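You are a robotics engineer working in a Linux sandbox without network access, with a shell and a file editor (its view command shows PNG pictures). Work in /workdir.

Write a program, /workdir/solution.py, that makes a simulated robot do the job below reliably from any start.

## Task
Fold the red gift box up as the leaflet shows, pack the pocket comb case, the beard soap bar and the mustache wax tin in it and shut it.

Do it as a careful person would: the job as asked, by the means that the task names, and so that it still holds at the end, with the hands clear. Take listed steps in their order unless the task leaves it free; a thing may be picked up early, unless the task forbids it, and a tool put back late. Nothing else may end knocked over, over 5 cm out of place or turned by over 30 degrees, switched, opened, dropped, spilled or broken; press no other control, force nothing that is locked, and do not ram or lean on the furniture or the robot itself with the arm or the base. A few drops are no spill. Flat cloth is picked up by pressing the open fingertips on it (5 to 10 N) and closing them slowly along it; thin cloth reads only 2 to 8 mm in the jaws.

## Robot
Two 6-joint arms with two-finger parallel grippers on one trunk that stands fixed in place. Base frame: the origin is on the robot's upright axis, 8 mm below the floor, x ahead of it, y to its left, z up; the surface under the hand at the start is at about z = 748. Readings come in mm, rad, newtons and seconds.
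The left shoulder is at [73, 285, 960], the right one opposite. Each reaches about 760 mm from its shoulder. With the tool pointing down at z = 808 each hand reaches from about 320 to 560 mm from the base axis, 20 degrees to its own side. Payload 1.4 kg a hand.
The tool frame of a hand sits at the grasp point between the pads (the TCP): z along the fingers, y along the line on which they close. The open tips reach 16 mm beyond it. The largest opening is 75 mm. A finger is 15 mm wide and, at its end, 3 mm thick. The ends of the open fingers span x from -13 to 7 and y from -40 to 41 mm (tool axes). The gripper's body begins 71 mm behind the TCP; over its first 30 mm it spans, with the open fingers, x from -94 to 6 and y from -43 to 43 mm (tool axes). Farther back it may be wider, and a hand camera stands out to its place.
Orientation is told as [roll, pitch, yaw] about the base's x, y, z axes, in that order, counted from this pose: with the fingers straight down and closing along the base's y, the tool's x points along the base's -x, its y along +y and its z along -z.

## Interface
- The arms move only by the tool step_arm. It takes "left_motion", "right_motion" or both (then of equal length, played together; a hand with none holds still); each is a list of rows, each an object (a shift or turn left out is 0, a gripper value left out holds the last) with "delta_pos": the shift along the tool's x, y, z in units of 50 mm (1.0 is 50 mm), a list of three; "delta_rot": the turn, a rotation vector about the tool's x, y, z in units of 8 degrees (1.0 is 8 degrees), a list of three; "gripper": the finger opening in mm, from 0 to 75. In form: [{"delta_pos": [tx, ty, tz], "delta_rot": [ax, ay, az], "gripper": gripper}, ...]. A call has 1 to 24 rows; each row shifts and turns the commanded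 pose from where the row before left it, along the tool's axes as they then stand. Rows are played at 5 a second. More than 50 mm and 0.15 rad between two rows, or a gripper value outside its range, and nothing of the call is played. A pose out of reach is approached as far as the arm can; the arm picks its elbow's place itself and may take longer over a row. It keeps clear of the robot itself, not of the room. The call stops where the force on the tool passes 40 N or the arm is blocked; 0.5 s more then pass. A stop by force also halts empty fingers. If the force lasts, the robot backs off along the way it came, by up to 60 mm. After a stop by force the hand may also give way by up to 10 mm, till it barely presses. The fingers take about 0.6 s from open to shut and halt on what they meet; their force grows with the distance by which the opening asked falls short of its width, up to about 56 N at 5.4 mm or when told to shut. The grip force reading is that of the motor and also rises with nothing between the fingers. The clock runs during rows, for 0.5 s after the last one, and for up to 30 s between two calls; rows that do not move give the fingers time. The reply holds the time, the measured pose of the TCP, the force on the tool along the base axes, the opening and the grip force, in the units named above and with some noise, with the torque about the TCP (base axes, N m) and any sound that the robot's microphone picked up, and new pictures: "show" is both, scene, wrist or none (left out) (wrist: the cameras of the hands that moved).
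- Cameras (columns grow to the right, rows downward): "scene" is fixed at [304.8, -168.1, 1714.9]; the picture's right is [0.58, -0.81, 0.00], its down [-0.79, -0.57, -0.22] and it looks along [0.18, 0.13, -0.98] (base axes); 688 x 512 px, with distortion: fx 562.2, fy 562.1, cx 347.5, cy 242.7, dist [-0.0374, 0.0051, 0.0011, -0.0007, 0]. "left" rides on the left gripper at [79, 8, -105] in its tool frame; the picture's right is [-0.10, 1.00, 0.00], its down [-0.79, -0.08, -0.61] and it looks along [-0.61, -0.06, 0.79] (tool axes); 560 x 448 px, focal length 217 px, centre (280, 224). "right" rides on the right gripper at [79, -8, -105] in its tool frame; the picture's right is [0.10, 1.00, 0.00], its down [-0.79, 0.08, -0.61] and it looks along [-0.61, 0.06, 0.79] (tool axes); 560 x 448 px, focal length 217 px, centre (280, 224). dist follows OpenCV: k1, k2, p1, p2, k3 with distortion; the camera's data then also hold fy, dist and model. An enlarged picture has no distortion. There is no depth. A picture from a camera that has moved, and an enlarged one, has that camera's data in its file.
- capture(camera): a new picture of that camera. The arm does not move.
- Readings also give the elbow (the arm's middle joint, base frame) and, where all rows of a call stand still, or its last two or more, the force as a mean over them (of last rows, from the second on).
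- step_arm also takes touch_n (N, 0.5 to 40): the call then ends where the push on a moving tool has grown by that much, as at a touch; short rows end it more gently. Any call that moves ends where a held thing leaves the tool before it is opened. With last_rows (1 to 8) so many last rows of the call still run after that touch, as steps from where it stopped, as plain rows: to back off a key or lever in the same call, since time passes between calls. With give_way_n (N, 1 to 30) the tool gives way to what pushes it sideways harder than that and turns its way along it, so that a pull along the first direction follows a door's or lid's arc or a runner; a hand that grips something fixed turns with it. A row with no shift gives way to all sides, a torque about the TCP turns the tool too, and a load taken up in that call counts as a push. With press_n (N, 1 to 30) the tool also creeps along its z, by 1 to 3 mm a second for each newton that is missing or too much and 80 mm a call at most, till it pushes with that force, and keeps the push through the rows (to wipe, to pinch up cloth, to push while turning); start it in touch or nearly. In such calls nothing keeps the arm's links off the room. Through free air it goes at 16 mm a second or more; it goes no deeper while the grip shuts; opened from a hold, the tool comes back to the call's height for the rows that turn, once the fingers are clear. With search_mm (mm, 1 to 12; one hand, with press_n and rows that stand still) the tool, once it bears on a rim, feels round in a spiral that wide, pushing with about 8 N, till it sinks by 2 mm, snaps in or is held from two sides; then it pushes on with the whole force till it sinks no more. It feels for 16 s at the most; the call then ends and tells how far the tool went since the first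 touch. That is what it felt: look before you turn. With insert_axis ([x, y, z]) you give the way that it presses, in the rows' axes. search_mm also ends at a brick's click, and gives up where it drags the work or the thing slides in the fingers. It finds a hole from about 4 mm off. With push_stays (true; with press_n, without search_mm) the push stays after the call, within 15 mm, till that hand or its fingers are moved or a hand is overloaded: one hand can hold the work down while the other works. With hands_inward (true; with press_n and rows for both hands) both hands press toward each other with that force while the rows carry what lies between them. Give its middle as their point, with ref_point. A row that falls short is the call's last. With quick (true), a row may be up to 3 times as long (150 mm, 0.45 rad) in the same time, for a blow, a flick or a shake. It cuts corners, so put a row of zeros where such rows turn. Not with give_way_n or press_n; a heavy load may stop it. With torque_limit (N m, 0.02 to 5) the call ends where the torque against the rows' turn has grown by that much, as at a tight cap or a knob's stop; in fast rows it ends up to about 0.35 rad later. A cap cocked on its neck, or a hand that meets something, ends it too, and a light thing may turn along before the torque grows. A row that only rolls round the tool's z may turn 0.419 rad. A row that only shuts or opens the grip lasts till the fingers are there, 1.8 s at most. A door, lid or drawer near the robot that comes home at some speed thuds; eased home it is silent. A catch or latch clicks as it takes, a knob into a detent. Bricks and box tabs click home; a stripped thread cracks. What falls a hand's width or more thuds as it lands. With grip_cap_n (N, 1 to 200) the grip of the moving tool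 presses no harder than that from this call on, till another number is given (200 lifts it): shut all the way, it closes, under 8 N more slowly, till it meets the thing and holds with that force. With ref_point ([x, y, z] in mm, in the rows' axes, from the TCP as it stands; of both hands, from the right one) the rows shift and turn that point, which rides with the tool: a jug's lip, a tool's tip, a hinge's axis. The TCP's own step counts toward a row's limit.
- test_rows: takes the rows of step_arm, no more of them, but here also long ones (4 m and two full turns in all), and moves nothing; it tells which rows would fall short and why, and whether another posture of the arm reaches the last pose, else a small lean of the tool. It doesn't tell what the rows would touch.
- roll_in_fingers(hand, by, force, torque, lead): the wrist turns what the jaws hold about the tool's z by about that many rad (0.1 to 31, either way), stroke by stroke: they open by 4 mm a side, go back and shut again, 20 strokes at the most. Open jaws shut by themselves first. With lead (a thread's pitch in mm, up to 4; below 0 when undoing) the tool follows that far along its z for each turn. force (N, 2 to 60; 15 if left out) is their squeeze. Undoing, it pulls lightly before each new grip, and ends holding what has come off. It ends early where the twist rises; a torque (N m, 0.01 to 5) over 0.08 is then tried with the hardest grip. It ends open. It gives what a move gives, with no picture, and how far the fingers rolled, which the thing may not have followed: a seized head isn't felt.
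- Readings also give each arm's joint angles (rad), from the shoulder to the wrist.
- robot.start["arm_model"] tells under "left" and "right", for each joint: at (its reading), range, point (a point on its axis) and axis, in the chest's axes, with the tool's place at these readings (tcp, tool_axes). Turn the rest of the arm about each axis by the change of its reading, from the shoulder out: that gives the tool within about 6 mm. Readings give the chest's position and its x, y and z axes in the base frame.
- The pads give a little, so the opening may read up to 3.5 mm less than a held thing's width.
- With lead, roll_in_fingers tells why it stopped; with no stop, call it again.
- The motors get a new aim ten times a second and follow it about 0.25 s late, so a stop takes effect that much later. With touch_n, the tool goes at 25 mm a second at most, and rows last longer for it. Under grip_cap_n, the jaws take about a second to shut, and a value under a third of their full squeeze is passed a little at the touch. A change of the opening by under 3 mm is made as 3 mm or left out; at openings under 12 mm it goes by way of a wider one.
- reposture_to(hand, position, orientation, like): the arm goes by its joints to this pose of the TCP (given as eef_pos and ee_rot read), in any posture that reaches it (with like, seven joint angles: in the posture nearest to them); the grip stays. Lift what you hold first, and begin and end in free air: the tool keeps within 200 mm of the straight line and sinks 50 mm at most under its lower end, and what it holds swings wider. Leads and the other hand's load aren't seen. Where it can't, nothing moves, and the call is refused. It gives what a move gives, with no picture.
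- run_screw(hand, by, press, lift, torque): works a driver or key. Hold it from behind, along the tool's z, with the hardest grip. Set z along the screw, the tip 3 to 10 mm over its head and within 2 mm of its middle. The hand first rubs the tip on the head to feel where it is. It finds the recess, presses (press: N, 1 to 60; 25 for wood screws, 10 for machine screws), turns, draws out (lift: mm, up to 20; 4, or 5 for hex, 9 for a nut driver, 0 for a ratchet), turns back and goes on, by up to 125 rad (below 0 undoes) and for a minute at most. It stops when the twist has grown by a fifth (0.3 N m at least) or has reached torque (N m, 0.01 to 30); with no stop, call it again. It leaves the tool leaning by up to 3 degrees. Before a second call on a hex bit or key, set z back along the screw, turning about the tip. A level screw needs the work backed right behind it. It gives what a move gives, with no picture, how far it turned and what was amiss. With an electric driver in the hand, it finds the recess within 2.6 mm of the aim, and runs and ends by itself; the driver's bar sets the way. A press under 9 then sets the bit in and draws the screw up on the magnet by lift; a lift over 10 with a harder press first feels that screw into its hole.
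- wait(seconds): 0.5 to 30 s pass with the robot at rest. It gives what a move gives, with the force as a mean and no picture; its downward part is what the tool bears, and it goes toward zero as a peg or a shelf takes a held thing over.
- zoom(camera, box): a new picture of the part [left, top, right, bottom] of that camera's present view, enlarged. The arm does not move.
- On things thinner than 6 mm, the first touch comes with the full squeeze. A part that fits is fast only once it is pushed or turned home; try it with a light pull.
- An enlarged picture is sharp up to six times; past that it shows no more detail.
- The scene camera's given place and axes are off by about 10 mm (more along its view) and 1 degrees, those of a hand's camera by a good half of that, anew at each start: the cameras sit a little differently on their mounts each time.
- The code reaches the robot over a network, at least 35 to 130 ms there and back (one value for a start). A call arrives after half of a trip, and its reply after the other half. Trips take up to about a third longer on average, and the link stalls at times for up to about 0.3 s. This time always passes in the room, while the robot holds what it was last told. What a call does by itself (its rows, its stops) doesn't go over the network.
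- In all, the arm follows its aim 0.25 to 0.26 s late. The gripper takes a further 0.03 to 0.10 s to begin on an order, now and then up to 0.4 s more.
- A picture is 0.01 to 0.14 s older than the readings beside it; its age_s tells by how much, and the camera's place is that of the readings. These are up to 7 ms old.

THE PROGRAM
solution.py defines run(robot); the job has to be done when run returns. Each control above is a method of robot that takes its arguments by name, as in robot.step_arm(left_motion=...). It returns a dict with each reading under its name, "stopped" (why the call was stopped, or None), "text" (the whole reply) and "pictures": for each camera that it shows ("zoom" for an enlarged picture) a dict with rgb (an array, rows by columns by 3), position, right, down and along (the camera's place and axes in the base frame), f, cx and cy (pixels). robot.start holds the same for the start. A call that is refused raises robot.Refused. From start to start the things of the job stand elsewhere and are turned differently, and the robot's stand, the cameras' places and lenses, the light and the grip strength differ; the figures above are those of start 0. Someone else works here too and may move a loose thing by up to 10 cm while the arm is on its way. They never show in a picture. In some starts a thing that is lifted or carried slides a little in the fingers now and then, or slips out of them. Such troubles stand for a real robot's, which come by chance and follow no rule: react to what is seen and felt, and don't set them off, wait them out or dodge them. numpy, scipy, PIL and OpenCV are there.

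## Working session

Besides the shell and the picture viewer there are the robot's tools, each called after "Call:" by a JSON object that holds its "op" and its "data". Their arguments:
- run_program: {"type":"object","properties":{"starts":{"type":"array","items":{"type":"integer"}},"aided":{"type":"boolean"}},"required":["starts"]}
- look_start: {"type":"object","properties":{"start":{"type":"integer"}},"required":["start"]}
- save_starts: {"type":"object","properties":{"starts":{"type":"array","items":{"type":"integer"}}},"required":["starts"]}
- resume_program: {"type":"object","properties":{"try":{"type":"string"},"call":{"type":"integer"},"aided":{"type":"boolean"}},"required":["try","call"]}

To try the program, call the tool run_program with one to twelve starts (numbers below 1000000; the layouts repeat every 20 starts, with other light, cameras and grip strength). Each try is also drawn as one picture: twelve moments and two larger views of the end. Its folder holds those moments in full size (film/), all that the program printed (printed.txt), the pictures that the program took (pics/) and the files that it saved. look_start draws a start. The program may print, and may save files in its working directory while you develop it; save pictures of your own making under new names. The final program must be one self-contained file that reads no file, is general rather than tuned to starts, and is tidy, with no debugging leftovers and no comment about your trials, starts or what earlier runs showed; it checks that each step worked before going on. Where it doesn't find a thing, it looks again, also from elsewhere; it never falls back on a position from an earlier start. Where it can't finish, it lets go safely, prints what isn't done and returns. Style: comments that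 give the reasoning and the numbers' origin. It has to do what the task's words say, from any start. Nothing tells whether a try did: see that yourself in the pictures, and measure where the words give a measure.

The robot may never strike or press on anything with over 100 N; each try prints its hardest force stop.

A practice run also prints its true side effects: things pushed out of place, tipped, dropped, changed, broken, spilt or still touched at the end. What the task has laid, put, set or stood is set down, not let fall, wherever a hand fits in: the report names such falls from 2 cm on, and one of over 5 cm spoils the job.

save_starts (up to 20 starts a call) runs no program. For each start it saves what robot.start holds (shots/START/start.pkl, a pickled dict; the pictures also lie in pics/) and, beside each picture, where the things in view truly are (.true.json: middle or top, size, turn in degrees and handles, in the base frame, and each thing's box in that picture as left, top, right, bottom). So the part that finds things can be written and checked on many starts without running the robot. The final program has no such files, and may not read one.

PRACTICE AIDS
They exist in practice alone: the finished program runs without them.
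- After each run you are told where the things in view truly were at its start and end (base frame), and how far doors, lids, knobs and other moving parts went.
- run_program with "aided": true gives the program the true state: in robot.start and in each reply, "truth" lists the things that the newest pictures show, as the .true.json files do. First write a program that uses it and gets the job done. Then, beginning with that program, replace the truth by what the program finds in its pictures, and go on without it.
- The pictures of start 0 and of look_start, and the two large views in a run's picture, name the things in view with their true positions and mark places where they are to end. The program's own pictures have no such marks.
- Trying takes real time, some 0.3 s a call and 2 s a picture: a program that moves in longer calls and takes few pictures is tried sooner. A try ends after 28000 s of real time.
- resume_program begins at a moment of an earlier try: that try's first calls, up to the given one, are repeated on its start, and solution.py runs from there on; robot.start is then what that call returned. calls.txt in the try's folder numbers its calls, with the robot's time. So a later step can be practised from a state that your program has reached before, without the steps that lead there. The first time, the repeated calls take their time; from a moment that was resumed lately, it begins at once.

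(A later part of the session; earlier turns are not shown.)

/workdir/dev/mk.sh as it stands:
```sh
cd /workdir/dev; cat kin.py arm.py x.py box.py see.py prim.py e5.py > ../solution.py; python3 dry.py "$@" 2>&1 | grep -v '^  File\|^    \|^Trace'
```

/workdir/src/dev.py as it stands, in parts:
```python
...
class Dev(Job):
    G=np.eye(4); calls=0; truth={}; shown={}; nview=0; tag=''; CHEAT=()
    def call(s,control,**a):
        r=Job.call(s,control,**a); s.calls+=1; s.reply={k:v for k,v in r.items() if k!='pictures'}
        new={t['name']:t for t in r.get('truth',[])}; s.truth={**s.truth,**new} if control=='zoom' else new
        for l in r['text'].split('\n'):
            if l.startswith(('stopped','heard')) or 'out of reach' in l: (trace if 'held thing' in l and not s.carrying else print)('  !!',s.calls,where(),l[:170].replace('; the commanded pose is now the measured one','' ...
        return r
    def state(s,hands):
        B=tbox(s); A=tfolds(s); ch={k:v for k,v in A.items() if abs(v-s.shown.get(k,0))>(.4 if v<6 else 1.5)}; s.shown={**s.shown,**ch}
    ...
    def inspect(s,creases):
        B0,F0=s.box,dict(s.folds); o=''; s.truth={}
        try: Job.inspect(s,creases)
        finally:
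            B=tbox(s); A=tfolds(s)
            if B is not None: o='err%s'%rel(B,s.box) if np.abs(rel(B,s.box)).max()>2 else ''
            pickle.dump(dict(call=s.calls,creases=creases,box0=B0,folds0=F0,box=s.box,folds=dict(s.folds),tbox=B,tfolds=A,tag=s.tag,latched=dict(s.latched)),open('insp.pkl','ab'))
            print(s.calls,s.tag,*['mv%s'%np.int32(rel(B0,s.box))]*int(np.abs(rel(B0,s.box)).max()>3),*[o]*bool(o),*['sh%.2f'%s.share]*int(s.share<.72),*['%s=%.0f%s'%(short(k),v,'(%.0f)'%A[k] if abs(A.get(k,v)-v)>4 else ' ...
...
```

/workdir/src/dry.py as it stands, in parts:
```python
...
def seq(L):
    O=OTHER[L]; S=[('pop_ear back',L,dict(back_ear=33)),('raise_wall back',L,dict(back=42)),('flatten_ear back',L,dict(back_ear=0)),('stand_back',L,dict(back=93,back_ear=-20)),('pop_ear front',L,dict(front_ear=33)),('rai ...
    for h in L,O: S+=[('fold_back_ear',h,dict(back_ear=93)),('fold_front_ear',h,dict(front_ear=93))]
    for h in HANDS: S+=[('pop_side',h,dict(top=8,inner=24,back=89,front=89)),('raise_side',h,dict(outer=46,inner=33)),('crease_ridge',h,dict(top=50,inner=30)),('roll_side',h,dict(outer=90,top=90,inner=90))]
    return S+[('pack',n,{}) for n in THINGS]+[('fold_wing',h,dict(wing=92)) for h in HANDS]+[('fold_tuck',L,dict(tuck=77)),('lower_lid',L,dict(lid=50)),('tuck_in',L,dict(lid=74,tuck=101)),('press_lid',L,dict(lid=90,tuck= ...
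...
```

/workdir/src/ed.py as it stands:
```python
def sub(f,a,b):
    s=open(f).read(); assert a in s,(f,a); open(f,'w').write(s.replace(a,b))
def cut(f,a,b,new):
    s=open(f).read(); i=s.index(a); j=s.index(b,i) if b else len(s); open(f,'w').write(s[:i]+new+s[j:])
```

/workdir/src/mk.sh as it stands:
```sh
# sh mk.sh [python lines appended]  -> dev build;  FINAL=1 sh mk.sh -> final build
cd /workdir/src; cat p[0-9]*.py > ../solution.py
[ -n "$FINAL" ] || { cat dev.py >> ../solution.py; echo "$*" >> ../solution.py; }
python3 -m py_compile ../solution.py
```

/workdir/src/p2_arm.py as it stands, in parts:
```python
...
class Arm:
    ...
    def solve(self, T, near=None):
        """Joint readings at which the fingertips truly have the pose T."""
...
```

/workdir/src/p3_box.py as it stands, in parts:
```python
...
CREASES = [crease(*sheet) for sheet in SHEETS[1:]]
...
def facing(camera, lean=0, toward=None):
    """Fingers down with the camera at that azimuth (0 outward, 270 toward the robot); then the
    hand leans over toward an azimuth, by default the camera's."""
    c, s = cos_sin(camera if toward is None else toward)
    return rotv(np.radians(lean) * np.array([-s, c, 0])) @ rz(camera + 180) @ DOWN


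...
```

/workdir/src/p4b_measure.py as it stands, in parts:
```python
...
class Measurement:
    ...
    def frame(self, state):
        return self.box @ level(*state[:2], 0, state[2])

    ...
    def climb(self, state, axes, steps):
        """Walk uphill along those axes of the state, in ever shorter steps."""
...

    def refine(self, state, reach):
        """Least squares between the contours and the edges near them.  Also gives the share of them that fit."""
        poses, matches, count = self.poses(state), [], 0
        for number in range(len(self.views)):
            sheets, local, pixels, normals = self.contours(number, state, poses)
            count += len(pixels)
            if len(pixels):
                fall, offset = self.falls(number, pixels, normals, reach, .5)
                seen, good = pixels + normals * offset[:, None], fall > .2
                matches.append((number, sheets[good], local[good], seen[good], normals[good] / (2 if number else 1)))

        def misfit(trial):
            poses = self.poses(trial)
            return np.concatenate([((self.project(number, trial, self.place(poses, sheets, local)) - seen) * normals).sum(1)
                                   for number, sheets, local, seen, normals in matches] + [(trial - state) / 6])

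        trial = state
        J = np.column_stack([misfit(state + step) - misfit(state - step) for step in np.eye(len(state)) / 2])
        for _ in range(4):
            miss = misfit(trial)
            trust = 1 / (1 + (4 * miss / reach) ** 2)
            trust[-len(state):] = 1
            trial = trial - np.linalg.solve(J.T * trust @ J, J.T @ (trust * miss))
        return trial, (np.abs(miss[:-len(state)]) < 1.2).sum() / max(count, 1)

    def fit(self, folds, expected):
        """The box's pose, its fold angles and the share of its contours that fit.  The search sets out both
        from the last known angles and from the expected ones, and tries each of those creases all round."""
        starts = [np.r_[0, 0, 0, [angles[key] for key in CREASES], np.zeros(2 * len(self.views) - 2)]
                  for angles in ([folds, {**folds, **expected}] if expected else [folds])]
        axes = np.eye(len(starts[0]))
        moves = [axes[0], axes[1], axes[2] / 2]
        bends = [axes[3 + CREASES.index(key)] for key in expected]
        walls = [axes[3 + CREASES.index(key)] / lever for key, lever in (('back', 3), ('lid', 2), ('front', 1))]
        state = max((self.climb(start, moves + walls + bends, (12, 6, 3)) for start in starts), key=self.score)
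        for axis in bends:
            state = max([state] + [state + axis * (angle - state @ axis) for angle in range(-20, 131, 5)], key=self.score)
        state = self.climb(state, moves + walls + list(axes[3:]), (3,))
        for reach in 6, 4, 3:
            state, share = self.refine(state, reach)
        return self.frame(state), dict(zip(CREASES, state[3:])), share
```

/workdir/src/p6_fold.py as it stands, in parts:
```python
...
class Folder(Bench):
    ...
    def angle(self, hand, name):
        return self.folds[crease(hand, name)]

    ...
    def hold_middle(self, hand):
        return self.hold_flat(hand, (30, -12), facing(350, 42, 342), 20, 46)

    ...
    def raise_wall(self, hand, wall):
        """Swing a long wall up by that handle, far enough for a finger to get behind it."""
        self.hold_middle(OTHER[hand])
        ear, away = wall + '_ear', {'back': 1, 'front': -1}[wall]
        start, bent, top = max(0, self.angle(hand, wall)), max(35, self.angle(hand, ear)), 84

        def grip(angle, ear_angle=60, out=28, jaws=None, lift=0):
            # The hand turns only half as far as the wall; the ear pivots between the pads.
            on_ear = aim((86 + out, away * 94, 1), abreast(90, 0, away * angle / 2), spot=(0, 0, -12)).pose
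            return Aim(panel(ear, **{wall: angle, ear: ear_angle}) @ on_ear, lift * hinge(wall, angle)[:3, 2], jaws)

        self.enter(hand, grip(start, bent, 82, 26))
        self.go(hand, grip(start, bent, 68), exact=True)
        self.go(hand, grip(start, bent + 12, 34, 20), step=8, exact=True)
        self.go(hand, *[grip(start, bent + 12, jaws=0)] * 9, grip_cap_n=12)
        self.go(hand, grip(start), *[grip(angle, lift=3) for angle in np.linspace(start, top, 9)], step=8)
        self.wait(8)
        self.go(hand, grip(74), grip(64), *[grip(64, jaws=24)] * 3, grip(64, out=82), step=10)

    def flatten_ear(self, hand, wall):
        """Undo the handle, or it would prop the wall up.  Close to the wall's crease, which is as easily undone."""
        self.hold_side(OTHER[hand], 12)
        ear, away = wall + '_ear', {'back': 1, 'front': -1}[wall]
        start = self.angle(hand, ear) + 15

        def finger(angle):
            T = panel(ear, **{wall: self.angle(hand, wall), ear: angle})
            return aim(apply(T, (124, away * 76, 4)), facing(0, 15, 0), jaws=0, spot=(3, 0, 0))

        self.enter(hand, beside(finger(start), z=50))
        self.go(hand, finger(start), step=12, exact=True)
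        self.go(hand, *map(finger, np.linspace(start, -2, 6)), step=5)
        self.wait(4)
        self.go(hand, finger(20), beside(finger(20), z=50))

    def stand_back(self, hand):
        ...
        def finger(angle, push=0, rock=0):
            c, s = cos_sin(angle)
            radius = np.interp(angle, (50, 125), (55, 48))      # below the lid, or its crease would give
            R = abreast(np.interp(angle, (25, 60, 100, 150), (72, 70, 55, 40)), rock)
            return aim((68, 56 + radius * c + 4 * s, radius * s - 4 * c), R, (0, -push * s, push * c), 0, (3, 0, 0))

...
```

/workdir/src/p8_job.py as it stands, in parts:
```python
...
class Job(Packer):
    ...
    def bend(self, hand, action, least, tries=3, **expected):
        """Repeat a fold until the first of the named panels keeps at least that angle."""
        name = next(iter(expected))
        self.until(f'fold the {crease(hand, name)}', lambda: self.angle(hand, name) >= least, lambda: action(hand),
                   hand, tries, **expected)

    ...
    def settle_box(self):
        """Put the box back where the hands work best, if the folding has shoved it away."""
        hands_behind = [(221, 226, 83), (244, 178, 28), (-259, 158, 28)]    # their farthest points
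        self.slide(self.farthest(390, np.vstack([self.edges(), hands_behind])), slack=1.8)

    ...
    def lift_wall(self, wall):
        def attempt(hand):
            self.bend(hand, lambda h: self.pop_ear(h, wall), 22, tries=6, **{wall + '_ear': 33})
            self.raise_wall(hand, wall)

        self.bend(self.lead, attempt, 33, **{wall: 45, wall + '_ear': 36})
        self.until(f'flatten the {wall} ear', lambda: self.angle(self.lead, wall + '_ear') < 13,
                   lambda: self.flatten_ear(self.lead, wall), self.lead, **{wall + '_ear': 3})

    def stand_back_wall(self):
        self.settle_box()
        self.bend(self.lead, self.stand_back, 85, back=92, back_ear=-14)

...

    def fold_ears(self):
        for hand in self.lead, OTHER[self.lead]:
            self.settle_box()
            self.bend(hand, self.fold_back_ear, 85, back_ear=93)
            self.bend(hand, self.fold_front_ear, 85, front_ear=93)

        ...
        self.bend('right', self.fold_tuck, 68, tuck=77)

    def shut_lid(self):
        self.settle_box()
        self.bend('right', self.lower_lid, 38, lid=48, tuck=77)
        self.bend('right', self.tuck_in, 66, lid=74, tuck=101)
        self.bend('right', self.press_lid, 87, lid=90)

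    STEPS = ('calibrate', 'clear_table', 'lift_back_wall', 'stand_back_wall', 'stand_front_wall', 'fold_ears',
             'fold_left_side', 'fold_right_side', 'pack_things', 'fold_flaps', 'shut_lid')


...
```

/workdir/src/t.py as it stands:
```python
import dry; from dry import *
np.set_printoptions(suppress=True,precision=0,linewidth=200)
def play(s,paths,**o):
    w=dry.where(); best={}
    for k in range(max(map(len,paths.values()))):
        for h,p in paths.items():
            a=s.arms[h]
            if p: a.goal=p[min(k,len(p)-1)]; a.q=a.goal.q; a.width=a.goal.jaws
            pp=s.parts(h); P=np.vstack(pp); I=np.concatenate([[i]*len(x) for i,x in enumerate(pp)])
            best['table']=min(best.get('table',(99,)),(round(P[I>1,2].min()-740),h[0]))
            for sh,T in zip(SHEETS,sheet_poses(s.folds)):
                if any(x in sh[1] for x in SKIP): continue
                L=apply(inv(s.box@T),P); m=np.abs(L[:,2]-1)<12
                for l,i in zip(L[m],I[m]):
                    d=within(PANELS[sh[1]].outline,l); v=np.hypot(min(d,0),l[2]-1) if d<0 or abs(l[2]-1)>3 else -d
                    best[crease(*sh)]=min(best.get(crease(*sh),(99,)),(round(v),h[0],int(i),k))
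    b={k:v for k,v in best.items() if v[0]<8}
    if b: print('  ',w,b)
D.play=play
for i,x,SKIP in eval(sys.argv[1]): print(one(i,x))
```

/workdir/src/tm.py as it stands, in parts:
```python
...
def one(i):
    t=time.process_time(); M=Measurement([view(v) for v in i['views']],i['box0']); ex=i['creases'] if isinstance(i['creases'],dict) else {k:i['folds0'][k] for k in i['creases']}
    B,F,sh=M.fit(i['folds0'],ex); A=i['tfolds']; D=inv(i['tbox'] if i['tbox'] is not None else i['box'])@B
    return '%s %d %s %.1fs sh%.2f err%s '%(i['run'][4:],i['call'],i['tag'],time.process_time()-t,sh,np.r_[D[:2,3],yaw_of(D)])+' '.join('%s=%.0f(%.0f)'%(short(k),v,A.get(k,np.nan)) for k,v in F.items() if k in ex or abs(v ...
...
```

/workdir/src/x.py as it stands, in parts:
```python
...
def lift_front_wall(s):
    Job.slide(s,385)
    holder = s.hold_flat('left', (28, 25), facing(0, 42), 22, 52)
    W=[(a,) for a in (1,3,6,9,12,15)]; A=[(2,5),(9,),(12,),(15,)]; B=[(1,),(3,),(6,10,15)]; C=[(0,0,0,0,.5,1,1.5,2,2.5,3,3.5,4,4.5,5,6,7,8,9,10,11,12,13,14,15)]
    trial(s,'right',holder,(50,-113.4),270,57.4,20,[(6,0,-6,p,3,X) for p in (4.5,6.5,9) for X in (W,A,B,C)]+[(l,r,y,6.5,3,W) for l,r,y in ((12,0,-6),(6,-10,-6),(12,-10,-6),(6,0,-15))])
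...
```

```bash
cd /workdir/src && export OMP_NUM_THREADS=1; python3 - <<'E'
from ed import *
sub('p6_fold.py','(30, -12), facing(350, 42, 342), 20, 46)','(28, 0), facing(0, 42), 20, 52)')
f='p8_job.py'
cut(f,"    def stand_back_wall","    def fold_ears",'''    def lift_front_wall(self):
        self.settle_box()
        self.lift_wall('front')

    def stand_long_walls(self):
        self.bend(self.lead, self.stand_back, 85, back=92, back_ear=-14)
        self.settle_box()
        self.bend(self.lead, self.stand_front, 85, front=91, front_ear=-14)

''')
sub(f,"'stand_back_wall', 'stand_front_wall'","'lift_front_wall', 'stand_long_walls'")
x="('stand_back',L,dict(back=93,back_ear=-20)),"
sub('dry.py',x,""); sub('dry.py',"('stand_front'",x+"('stand_front'")
E
python3 t.py "[(4,390,('base','front','inner')),(6,390,('inner',))]" | cut -c1-220;python3 dry.py "[(1,310),(3,390),(4,390),(5,390),(6,390)]";  sh mk.sh "RESUME=('098_start7','clear_table'); UNTIL='stand_long_walls'"
```

```text
   hold_flat:5<hold_middle:1<raise_wall:2 {'table': (5, 'l')}
   bear_down:1<hold_flat:6<hold_middle:1 {'table': (-2, 'l')}
   bear_down:4<hold_flat:6<hold_middle:1 {'table': (-2, 'l')}
   raise_wall:15 {'right back_ear': (3, 'r', 8, 10), 'right wing': (2, 'r', 12, 10)}
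4 raise_wall front r x390 ahead00 wide0 body0  
   hold_flat:5<hold_side:2<stand_back:2 {'table': (6, 'l')}
   bear_down:1<hold_flat:6<hold_side:2 {'table': (-1, 'l')}
   bear_down:4<hold_flat:6<hold_side:2 {'table': (-1, 'l')}
   stand_back:12 {'right back_ear': (6, 'r', 4, 3), 'right wing': (3, 'r', 0, 3)}
   stand_back:13 {'back': (-7, 'r', 0, 0), 'lid': (-5, 'r', 0, 1), 'right back_ear': (-4, 'r', 4, 0), 'right wing': (-15, 'r', 0, 3)}
   stand_back:17 {'right wing': (-23, 'r', 1, 7)}
6 stand_back r x390 ahead00 wide0 body0  
1 raise_wall back r x310 ahead162[282 223 112] wide181 body15  
3 pop_ear front r x390 ahead30[-33  28  -1] wide181 body18  
4 raise_wall front r x390 ahead117[181 172 102] wide181 body22  
5 flatten_ear front r x390 ahead38[-183   37   -1] wide204 body106  
6 stand_back r x390 ahead207[333 229  42] wide284 body115 joint(2, 'swing:1<enter:1<stand_back:11', (4)) 
```

Call:
{"op": "resume_program", "data": {"try": "098_start7", "call": 163, "aided": true}}

```text
start 7: the program ran to its end; ended at 793 s after 343 calls; force stops 0; side effects: none; picture: runs/106_start7/film.png
truly, at the start (base frame, mm): red gift box middle [339.0, 69.0, 748.0], turned -112.0 degrees; pocket comb case middle [513.0, -251.0, 755.0], turned -8.0 degrees; red gift box inside top [342.0, 67.0, 749.0], turned -112.0 degrees; beard soap bar middle [342.0, -277.0, 756.0], turned -62.0 degrees; mustache wax tin middle [469.0, 218.0, 757.0], turned -138.0 degrees; red gift box front wall middle [260.0, 101.0, 748.0], turned to -0.0 degrees (shut 90.0, open 0.0); red gift box left front ear middle [304.0, 203.0, 748.0], turned to -0.0 degrees (shut 90.0, open 0.0); red gift box left outer wall middle [383.0, 177.0, 748.0], turned to -0.0 degrees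 (shut 90.0, open 0.0); red gift box left wall top middle [395.0, 206.0, 748.0], turned to 0.0 degrees (shut 90.0, open 0.0); red gift box back wall middle [417.0, 36.0, 748.0], turned to 0.0 degrees (shut 90.0, open 0.0); red gift box left inner wall middle [407.0, 235.0, 748.0], turned to 0.0 degrees (shut 90.0, open 0.0); red gift box left back ear middle [458.0, 139.0, 748.0], turned to 0.0 degrees (shut 90.0, open 0.0); red gift box right front ear middle [219.0, -2.0, 748.0], turned to -0.0 degrees (shut 90.0, open 0.0); red gift box right outer wall middle [294.0, -40.0, 748.0], turned to -0.0 degrees (shut 90.0, open 0.0); red gift box right wall top middle [282.0, -69.0, 748.0], turned to -0.0 degrees (shut 90.0, open 0.0); red gift box right back ear middle [374.0, -65.0, 748.0], turned to 0.0 degrees (shut 90.0, open 0.0)
truly, at the end (base frame, mm): red gift box middle [385.0, 0.0, 748.0], turned -91.0 degrees; pocket comb case middle [525.0, -382.0, 755.0], turned -68.0 degrees; red gift box inside top [389.0, 0.0, 749.0], turned -91.0 degrees; beard soap bar middle [425.0, -362.0, 756.0], turned -63.0 degrees; mustache wax tin middle [419.0, 359.0, 756.0], turned -108.0 degrees; red gift box right inner wall middle [383.0, -180.0, 749.0], turned to 1.3 degrees (shut 90.0, open 0.0); red gift box left inner wall middle [388.0, 179.0, 748.0], turned to 0.3 degrees (shut 90.0, open 0.0); red gift box right lid wing middle [443.0, -103.0, 863.0], turned to -6.5 degrees (shut 90.0, open 0.0); red gift box right front ear middle [327.0, -110.0, 775.0], turned to -5.4 degrees (shut 90.0, open 0.0); red gift box left lid wing middle [443.0, 101.0, 863.0], turned to 0.0 degrees (shut 90.0, open 0.0); red gift box left front ear middle [325.0, 110.0, 776.0], turned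 to -16.0 degrees (shut 90.0, open 0.0); red gift box right wall top middle [383.0, -149.0, 748.0], turned to 1.2 degrees (shut 90.0, open 0.0); red gift box left wall top middle [387.0, 149.0, 748.0], turned to -0.3 degrees (shut 90.0, open 0.0); red gift box right outer wall middle [384.0, -118.0, 748.0], turned to 0.0 degrees (shut 90.0, open 0.0); red gift box left outer wall middle [387.0, 117.0, 748.0], turned to 0.0 degrees (shut 90.0, open 0.0); red gift box right back ear middle [442.0, -112.0, 775.0], turned to -3.7 degrees (shut 90.0, open 0.0)
truly, parts that move: red gift box front wall turns from 90 (shut) to 0 (open) degrees: -0 at the start, -0 to 154.5 on the way, 91.8 at the end; red gift box left front ear turns from 90 (shut) to 0 (open) degrees: -0 at the start, -34 to -0 on the way, -16 at the end; red gift box left outer wall turns from 90 (shut) to 0 (open) degrees: -0 at the start, -0 to 1.6 on the way, 0 at the end; red gift box left wall top turns from 90 (shut) to 0 (open) degrees: 0 at the start, -0.3 to 0 on the way, -0.3 at the end; red gift box back wall turns from 90 (shut) to 0 (open) degrees: 0 at the start, 0 to 152.2 on the way, 89.8 at the end; red gift box left inner wall turns from 90 (shut) to 0 (open) degrees: 0 at the start, 0 to 0.3 on the way, 0.3 at the end; red gift box left back ear turns from 90 (shut) to 0 (open) degrees: 0 at the start, -27.6 to 0 on the way, -11.6 at the end; red gift box right front ear turns from 90 (shut) to 0 (open) degrees: -0 at the start, -35.7 to 67.2 on the way, -5.4 at the end
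```

```bash
cd /workdir/runs && cat 106_start7/o.txt | cut -c1-170; grep -E "pop:|raise_wall:|stand_|flatten_ear:" 106_start7/trace.txt | grep = | cut -c1-150 | head -60
```

```text
176 drag mv[-10   0  -3]
191 drag
220 pop_ear r b Rbe=37
247 raise_wall r b b=30 Rbe=38
268 raise_wall r b b=34 Rbe=38
288 flatten_ear r b Rbe=15
313 flatten_ear r b Rbe=13
333 flatten_ear r b Rbe=12
-- lift_back_wall 333
357 drag mv[ 0 -5  0]
382 pop_ear r f Rfe=37
405 raise_wall r f f=43 Rfe=38
424 flatten_ear r f Rfe=14
445 flatten_ear r f Rfe=13
464 flatten_ear r f Rfe=12
-- lift_front_wall 464
484 stand_back r mv[ 0 -3 -1] b=91 Lbe=-12 Rbe=-3 Rw=-7
506 stand_front r f=90 Lfe=-3(-16) Rfe=-5
-- stand_long_walls 506
real 699 s
206 pop:18 R[89.7 81.9 35.4] g50 F[ 0 -1  0] box[ 1.5 -1.3 -0.2] Rbe=10
211 pop:18 R[82.4 80.9 42.6] g50 F[ 1 -1 -1] box[ 1.5 -1.3 -0.2] Rbe=67
213 pop:21 R[121.4  82.1  27.8] g50 F[0 1 1] L[32.4 -6.8  0.6] g52 F[ 2 -2 23] box[ 1.5 -1.3 -0.2] Rbe=37
238 raise_wall:14 R[97.9 96.7 13.4] g2 F[ 2 -2  2] box[ 1.7 -0.8 -0.2] Rbe=48
239 raise_wall:15 R[95.  53.2 41.5] g4 F[2 3 3] box[ 1.7 -0.8 -0.2] b=64 Rbe=66
241 raise_wall:17 R[119.3  14.2  58. ] g24 F[-1  1 -1] box[ 1.7 -0.8 -0.2] b=30 Rbe=37
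258 raise_wall:13 R[100.6  77.9  33.3] g19 F[1 0 0]  Rbe=40
259 raise_wall:14 R[96.8 82.6 31.1] g2 F[ 1 -1  1]  Rbe=50
260 raise_wall:15 R[93.9 50.  40. ] g3 F[1 2 3]  b=72 Rbe=64
262 raise_wall:17 R[119.7  14.1  58.9] g23 F[-1  2  0]  b=34 Rbe=37
280 flatten_ear:12 R[119.7  70.7  15.5] g0 F[ 1 -2  0]  b=31 Rbe=2.7
282 flatten_ear:14 R[119.3  65.4  76.1] g0 F[ 0  0 -1]  Rbe=14
305 flatten_ear:12 R[117.1  72.1  15.8] g0 F[ 1 -3  1]  Rbe=2.1
306 flatten_ear:13  Rbe=1.2
307 flatten_ear:14 R[119.   66.8  75.5] g0 F[ 0 -1 -2]  Rbe=12
325 flatten_ear:12 R[120.7  73.1  15.1] g0 F[ 2 -1  1]  Rbe=0.7
327 flatten_ear:14 R[121.3  66.7  74.2] g0 F[ 1 -1 -2]  Rbe=11
368 pop:18 R[ 89.  -75.7  38. ] g50 F[ 0  0 -1]  Rfe=10
373 pop:18 R[ 82.3 -75.9  47.1] g50 F[ 1  0 -1]  f=0.8 Rfe=67
375 pop:21 R[120.6 -75.   31.6] g50 F[0 0 1] L[32.8 -7.6 -0.1] g52 F[ 3 -1 23]  f=0.2 Rfe=37
395 raise_wall:13 R[100.6 -94.1  18.7] g19 F[ 1 -1  1]  Rfe=39
396 raise_wall:14 R[ 96.6 -93.3  14.1] g1 F[2 0 3]  Rfe=49
397 raise_wall:15 R[ 95.7 -43.9  35.2] g2 F[ 2 -6  1]  f=75 Rfe=61
399 raise_wall:17 R[123.1 -13.6  57.2] g24 F[-1 -2  1]  f=42 Rfe=37
416 flatten_ear:12 R[120.1 -67.7  18.3] g0 F[-1  1 -1]  f=39 Rfe=2.2
418 flatten_ear:14 R[116.4 -59.3  77.1] g0 F[ 0  0 -1]  Rfe=13
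437 flatten_ear:12 R[119.5 -68.6  18.8] g0 F[0 0 0]  Rfe=1.8
439 flatten_ear:14 R[116.7 -61.7  77. ] g0 F[1 0 0]  Rfe=12
456 flatten_ear:12 R[121.2 -68.9  17.6] g0 F[ 1 -1  0]  Rfe=-0.0
458 flatten_ear:14 R[115.9 -59.7  77.1] g0 F[0 0 0]  Rfe=11
476 stand_back:12 R[ 68.9 116.2  16.8] g0 F[ 1  3 -2]  Lo=1.6 Rw=0.5
477 stand_back:13 R[69.2 26.  23.2] g0 F[-1  7  5] box[ 0.2 -3.7 -1.6] b=144 Lbe=-5.3 Lo=-0.0 l=0.1 Rbe=-4.7 Rt=1.2 Rw=-6
478 stand_back:15 box[ 0.3 -4.  -1.3] b=152 Lbe=-28 Rbe=-28
479 stand_back:17 R[228.4  46.3 108.6] g0 F[1 2 0] box[ 0.2 -4.  -1.3] b=90 Lbe=-12 Rbe=-3.7 Ri=1.3
484 stand_back r mv[ 0 -3 -1] b=91 Lbe=-12 Rbe=-3 Rw=-7
498 stand_front:13 R[ 61.  -21.9  26.9] g0 F[ 5 -8 14]  f=146 Lfe=-6 Rfe=-5.8
499 stand_front:14  f=154 Lfe=-34 Rfe=-36
500 stand_front:15 R[ 82.1 -87.8 100.2] g0 F[-1  0 -1]  f=92 Lfe=-16 Rfe=-5.4
506 stand_front r f=90 Lfe=-3(-16) Rfe=-5
```

```bash
cd /workdir/src && export OMP_NUM_THREADS=1; python3 - <<'E'
from ed import *
f='p6_fold.py'
sub(f,"max(35, self.angle(hand, ear)), 84\n","max(35, self.angle(hand, ear)), 84\n        force = {'back': 5.5, 'front': 3}[wall]     # the back wall carries the lid\n")
sub(f,"grip(angle, lift=3)","grip(angle, lift=force)")
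sub(f,"(25, 60, 100, 150), (72, 70, 55, 40)","(28, 40, 60, 100, 150), (66, 72, 70, 55, 40)")
sub(f,"np.linspace(start, -2, 6)","np.linspace(start, -4, 6)")
f='p8_job.py'
sub(f,"33, **{wall: 45,","28, **{wall: 40,"); sub(f,"'_ear') < 13","'_ear') < 19"); sub(f,"'_ear': 3})","'_ear': 12})")
sub(f,"back_ear=-14","back_ear=-4"); sub(f,"front_ear=-14","front_ear=-5")
f='p4b_measure.py'
sub(f,"def refine(self, state, reach):","def refine(self, state, axes, reach):")
sub(f,"for step in np.eye(len(state)) / 2])","for step in axes / 2])")
sub(f,"trial = trial - np.linalg.solve(J.T * trust @ J, J.T @ (trust * miss))","trial = trial - np.linalg.solve(J.T * trust @ J, J.T @ (trust * miss)) @ axes")
cut(f,"    def fit(self",None,'''    def fit(self, folds, expected, locked):
        """The box's pose, its fold angles and the share of its contours that fit.  The search sets out both
        from the last known angles and from the expected ones, and tries each of those creases all round.
        The locked creases, many of them hidden by then, are left as they are."""
        starts = [np.r_[0, 0, 0, [angles[key] for key in CREASES], np.zeros(2 * len(self.views) - 2)]
                  for angles in ([folds, {**folds, **expected}] if expected else [folds])]
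        axes = np.eye(len(starts[0]))
        bend = dict(zip(CREASES, axes[3:]))
        free = np.delete(axes, [3 + CREASES.index(key) for key in locked], 0)
        moves = [axes[0], axes[1], axes[2] / 2]
        moves += [bend[key] / lever for key, lever in (('back', 3), ('lid', 2), ('front', 1)) if key not in locked]
        likely = moves + [bend[key] for key in expected]
        state = max((self.climb(start, likely, (12, 6, 6, 3)) for start in starts), key=self.score)
        for axis in map(bend.get, expected):
            state = max([state] + [state + axis * (angle - state @ axis) for angle in range(-15, 116, 5)], key=self.score)
        state = self.climb(state, moves + list(free[3:]), (3,))
        for reach in 6, 4, 3:
            state, share = self.refine(state, free, reach)
        return self.frame(state), dict(zip(CREASES, state[3:])), share


''')
sub('tm.py',"    B,F,sh=M.fit(i['folds0'],ex);","""    L=i.get('locked')
    if L is None:
        L=[]
        if i['call']>760:
            L=[k for k in CREASES if k not in('lid','tuck') and ('wing' not in k or i['call']>911)]
            i['folds0']={**i['folds0'],**{k:95 if 'wing' in k else 90 for k in L}}
            if i['call']>935: i['folds0']['tuck']=min(i['folds0']['tuck'],78 if i['call']<1020 else 97)
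    B,F,sh=M.fit(i['folds0'],ex,L);""")
sub('dev.py',"latched=dict(s.latched)","locked=set(s.locked)")
sub('dev.py',"    G=np.eye(4);","    locked=set(); G=np.eye(4);")
E
python3 tm.py 098_start2 872 935 957 1012 1055
```

```text
start2 872 pack w 0.2s sh0.68 err[-0.9  0.2  0.1] Rbe=90(nan) Rt=90(96) Ri=90(84)
start2 935 fold_tuck r 0.5s sh0.67 err[-1.5  0.2 -0.2] tk=78(nan) Rbe=90(nan) Rt=90(95) Ri=90(84)
start2 957 lower_lid r 0.6s sh0.74 err[-0.8 -1.9  0.6] l=48(46) tk=78(nan) Lbe=90(nan) Rt=90(95) Ri=90(84)
start2 1012 tuck_in r 0.5s sh0.69 err[-0.4  0.6  0.1] l=76(74) tk=95(nan) Rfe=90(nan) Lt=90(95) Rt=90(95) Li=90(84) Ri=90(84)
start2 1055 press_lid r 0.4s sh0.74 err[-0.1  0.   0.2] l=85(84) Rfe=90(nan) Lt=90(95) Rt=90(95) Li=90(84) Ri=90(nan)
```

View /workdir/v/a.png

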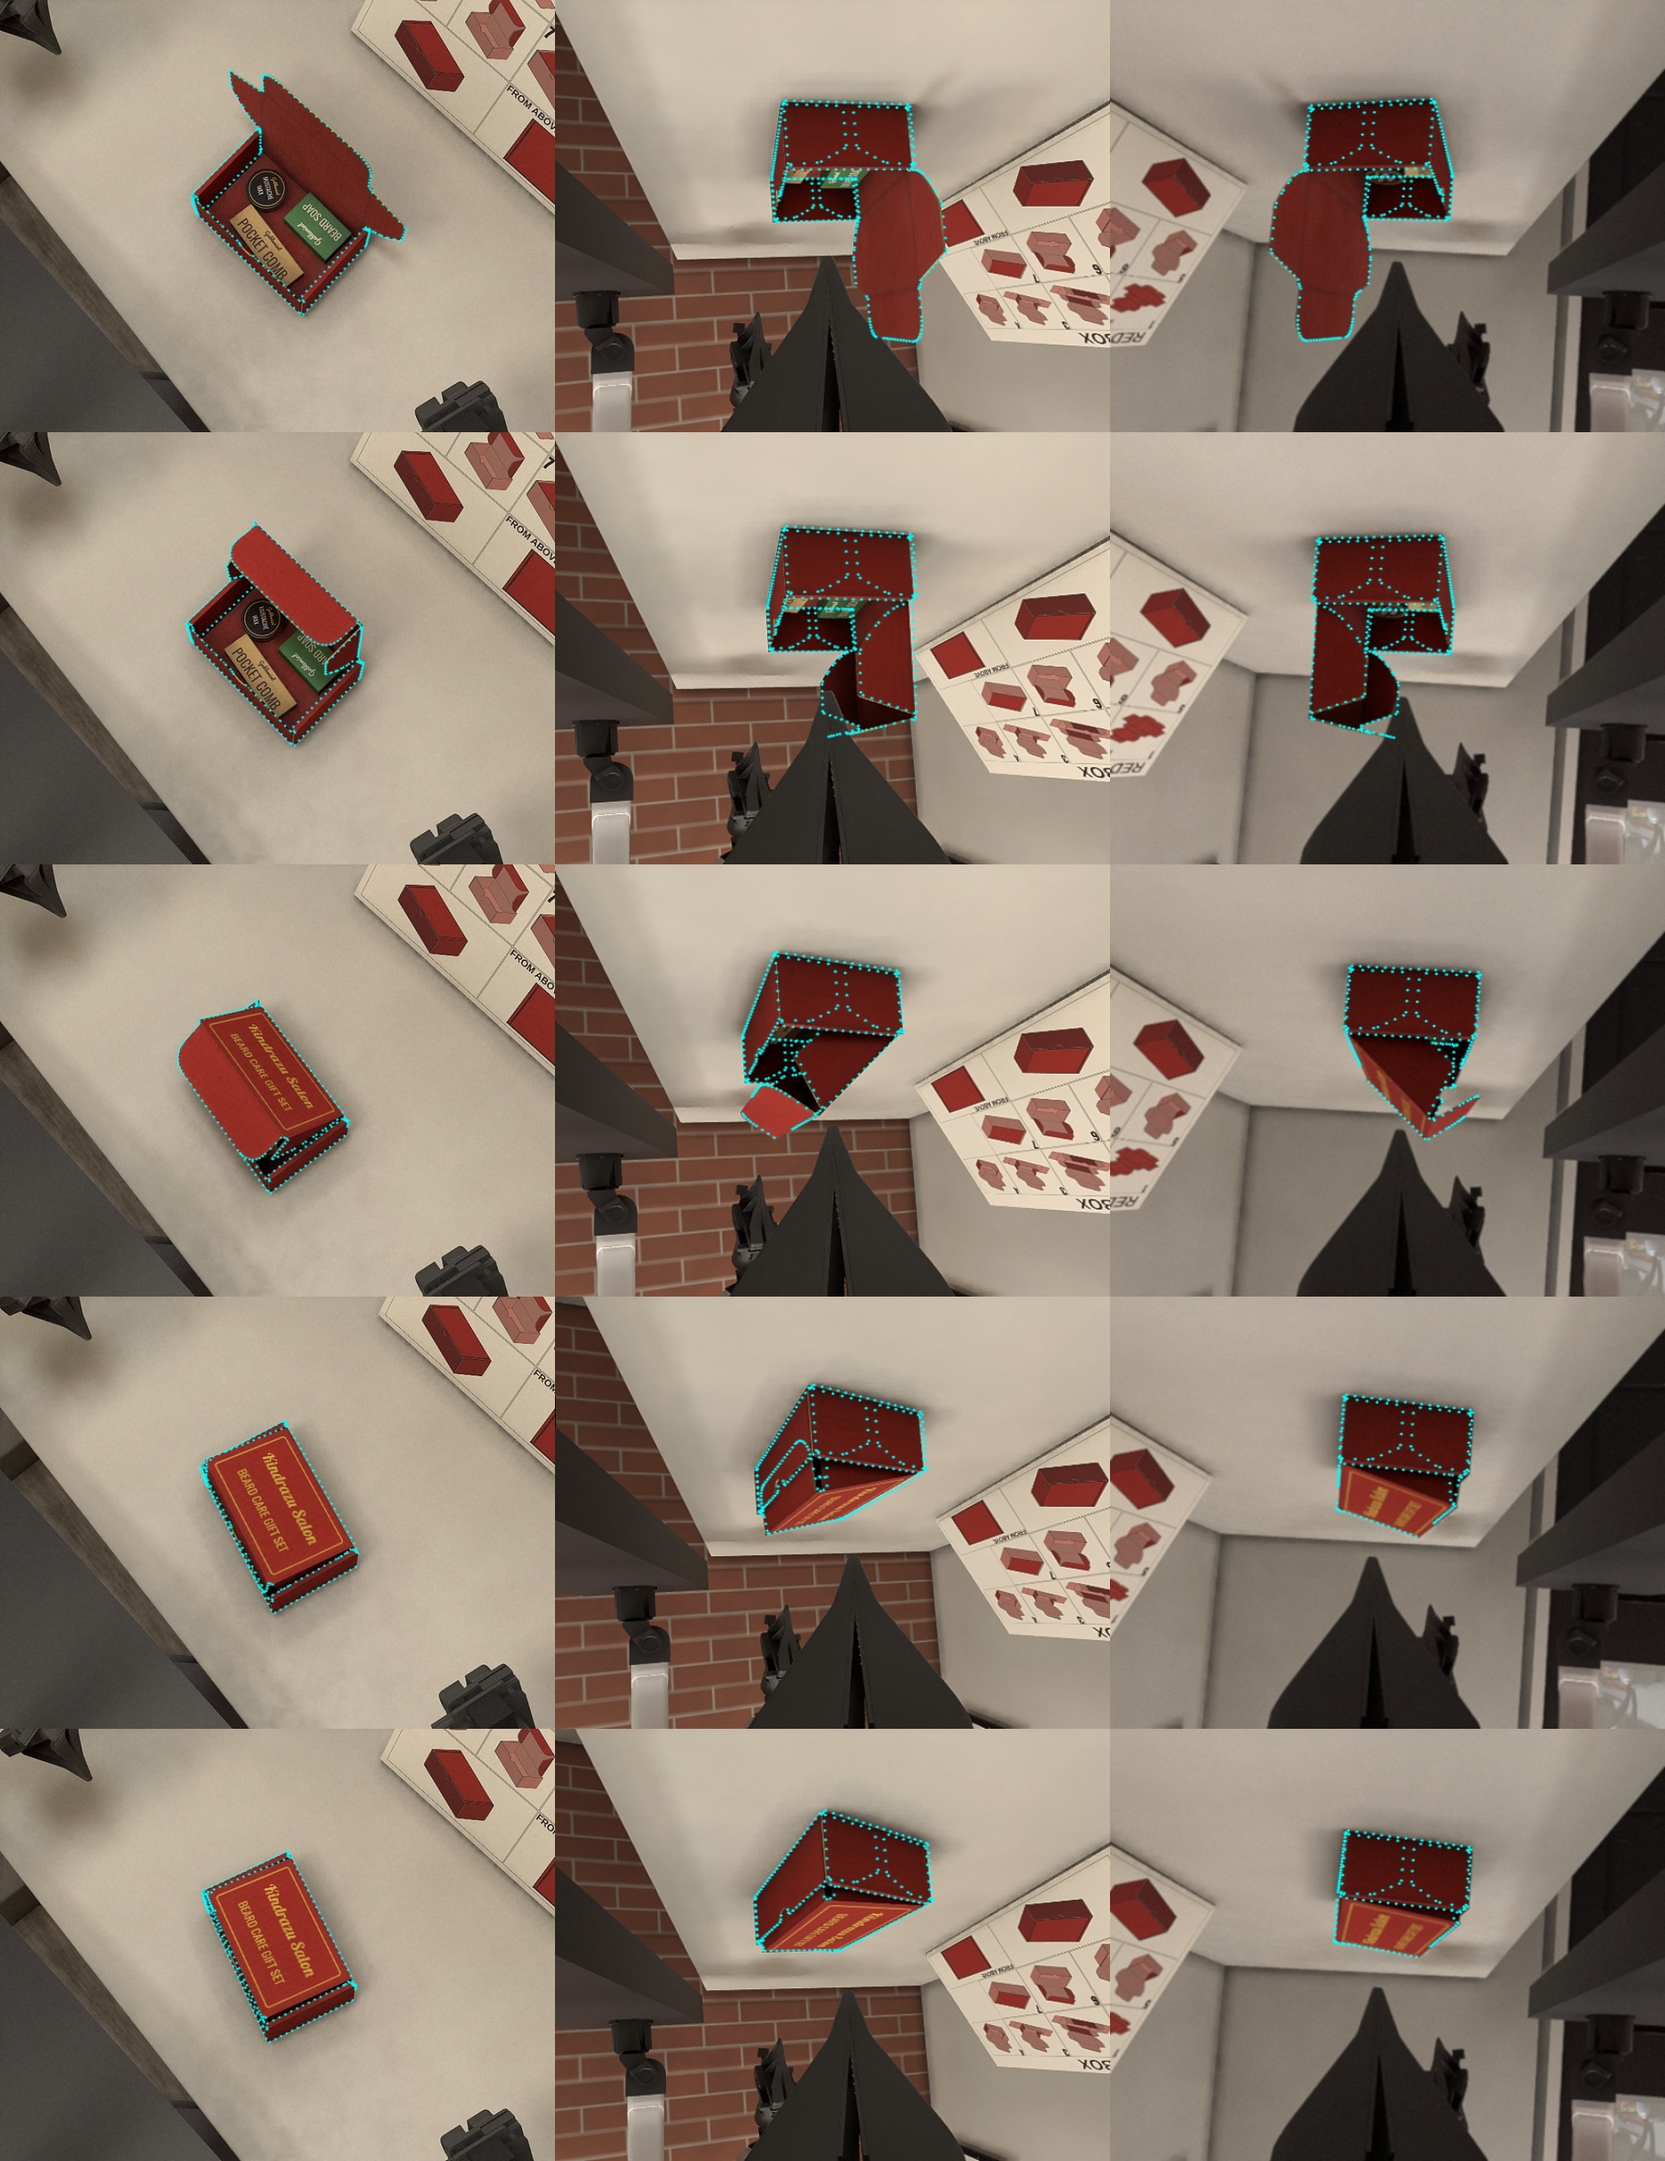

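```bash
cd /workdir && ls && cat mk.sh && wc -l src/*.py && cat src/p1_base.py src/p2_arm.py
```

```text
__pycache__
bak
dev
dev_bak094
pics
runs
shots
solution.py
src
start0
vcat: mk.sh: No such file or directory
```

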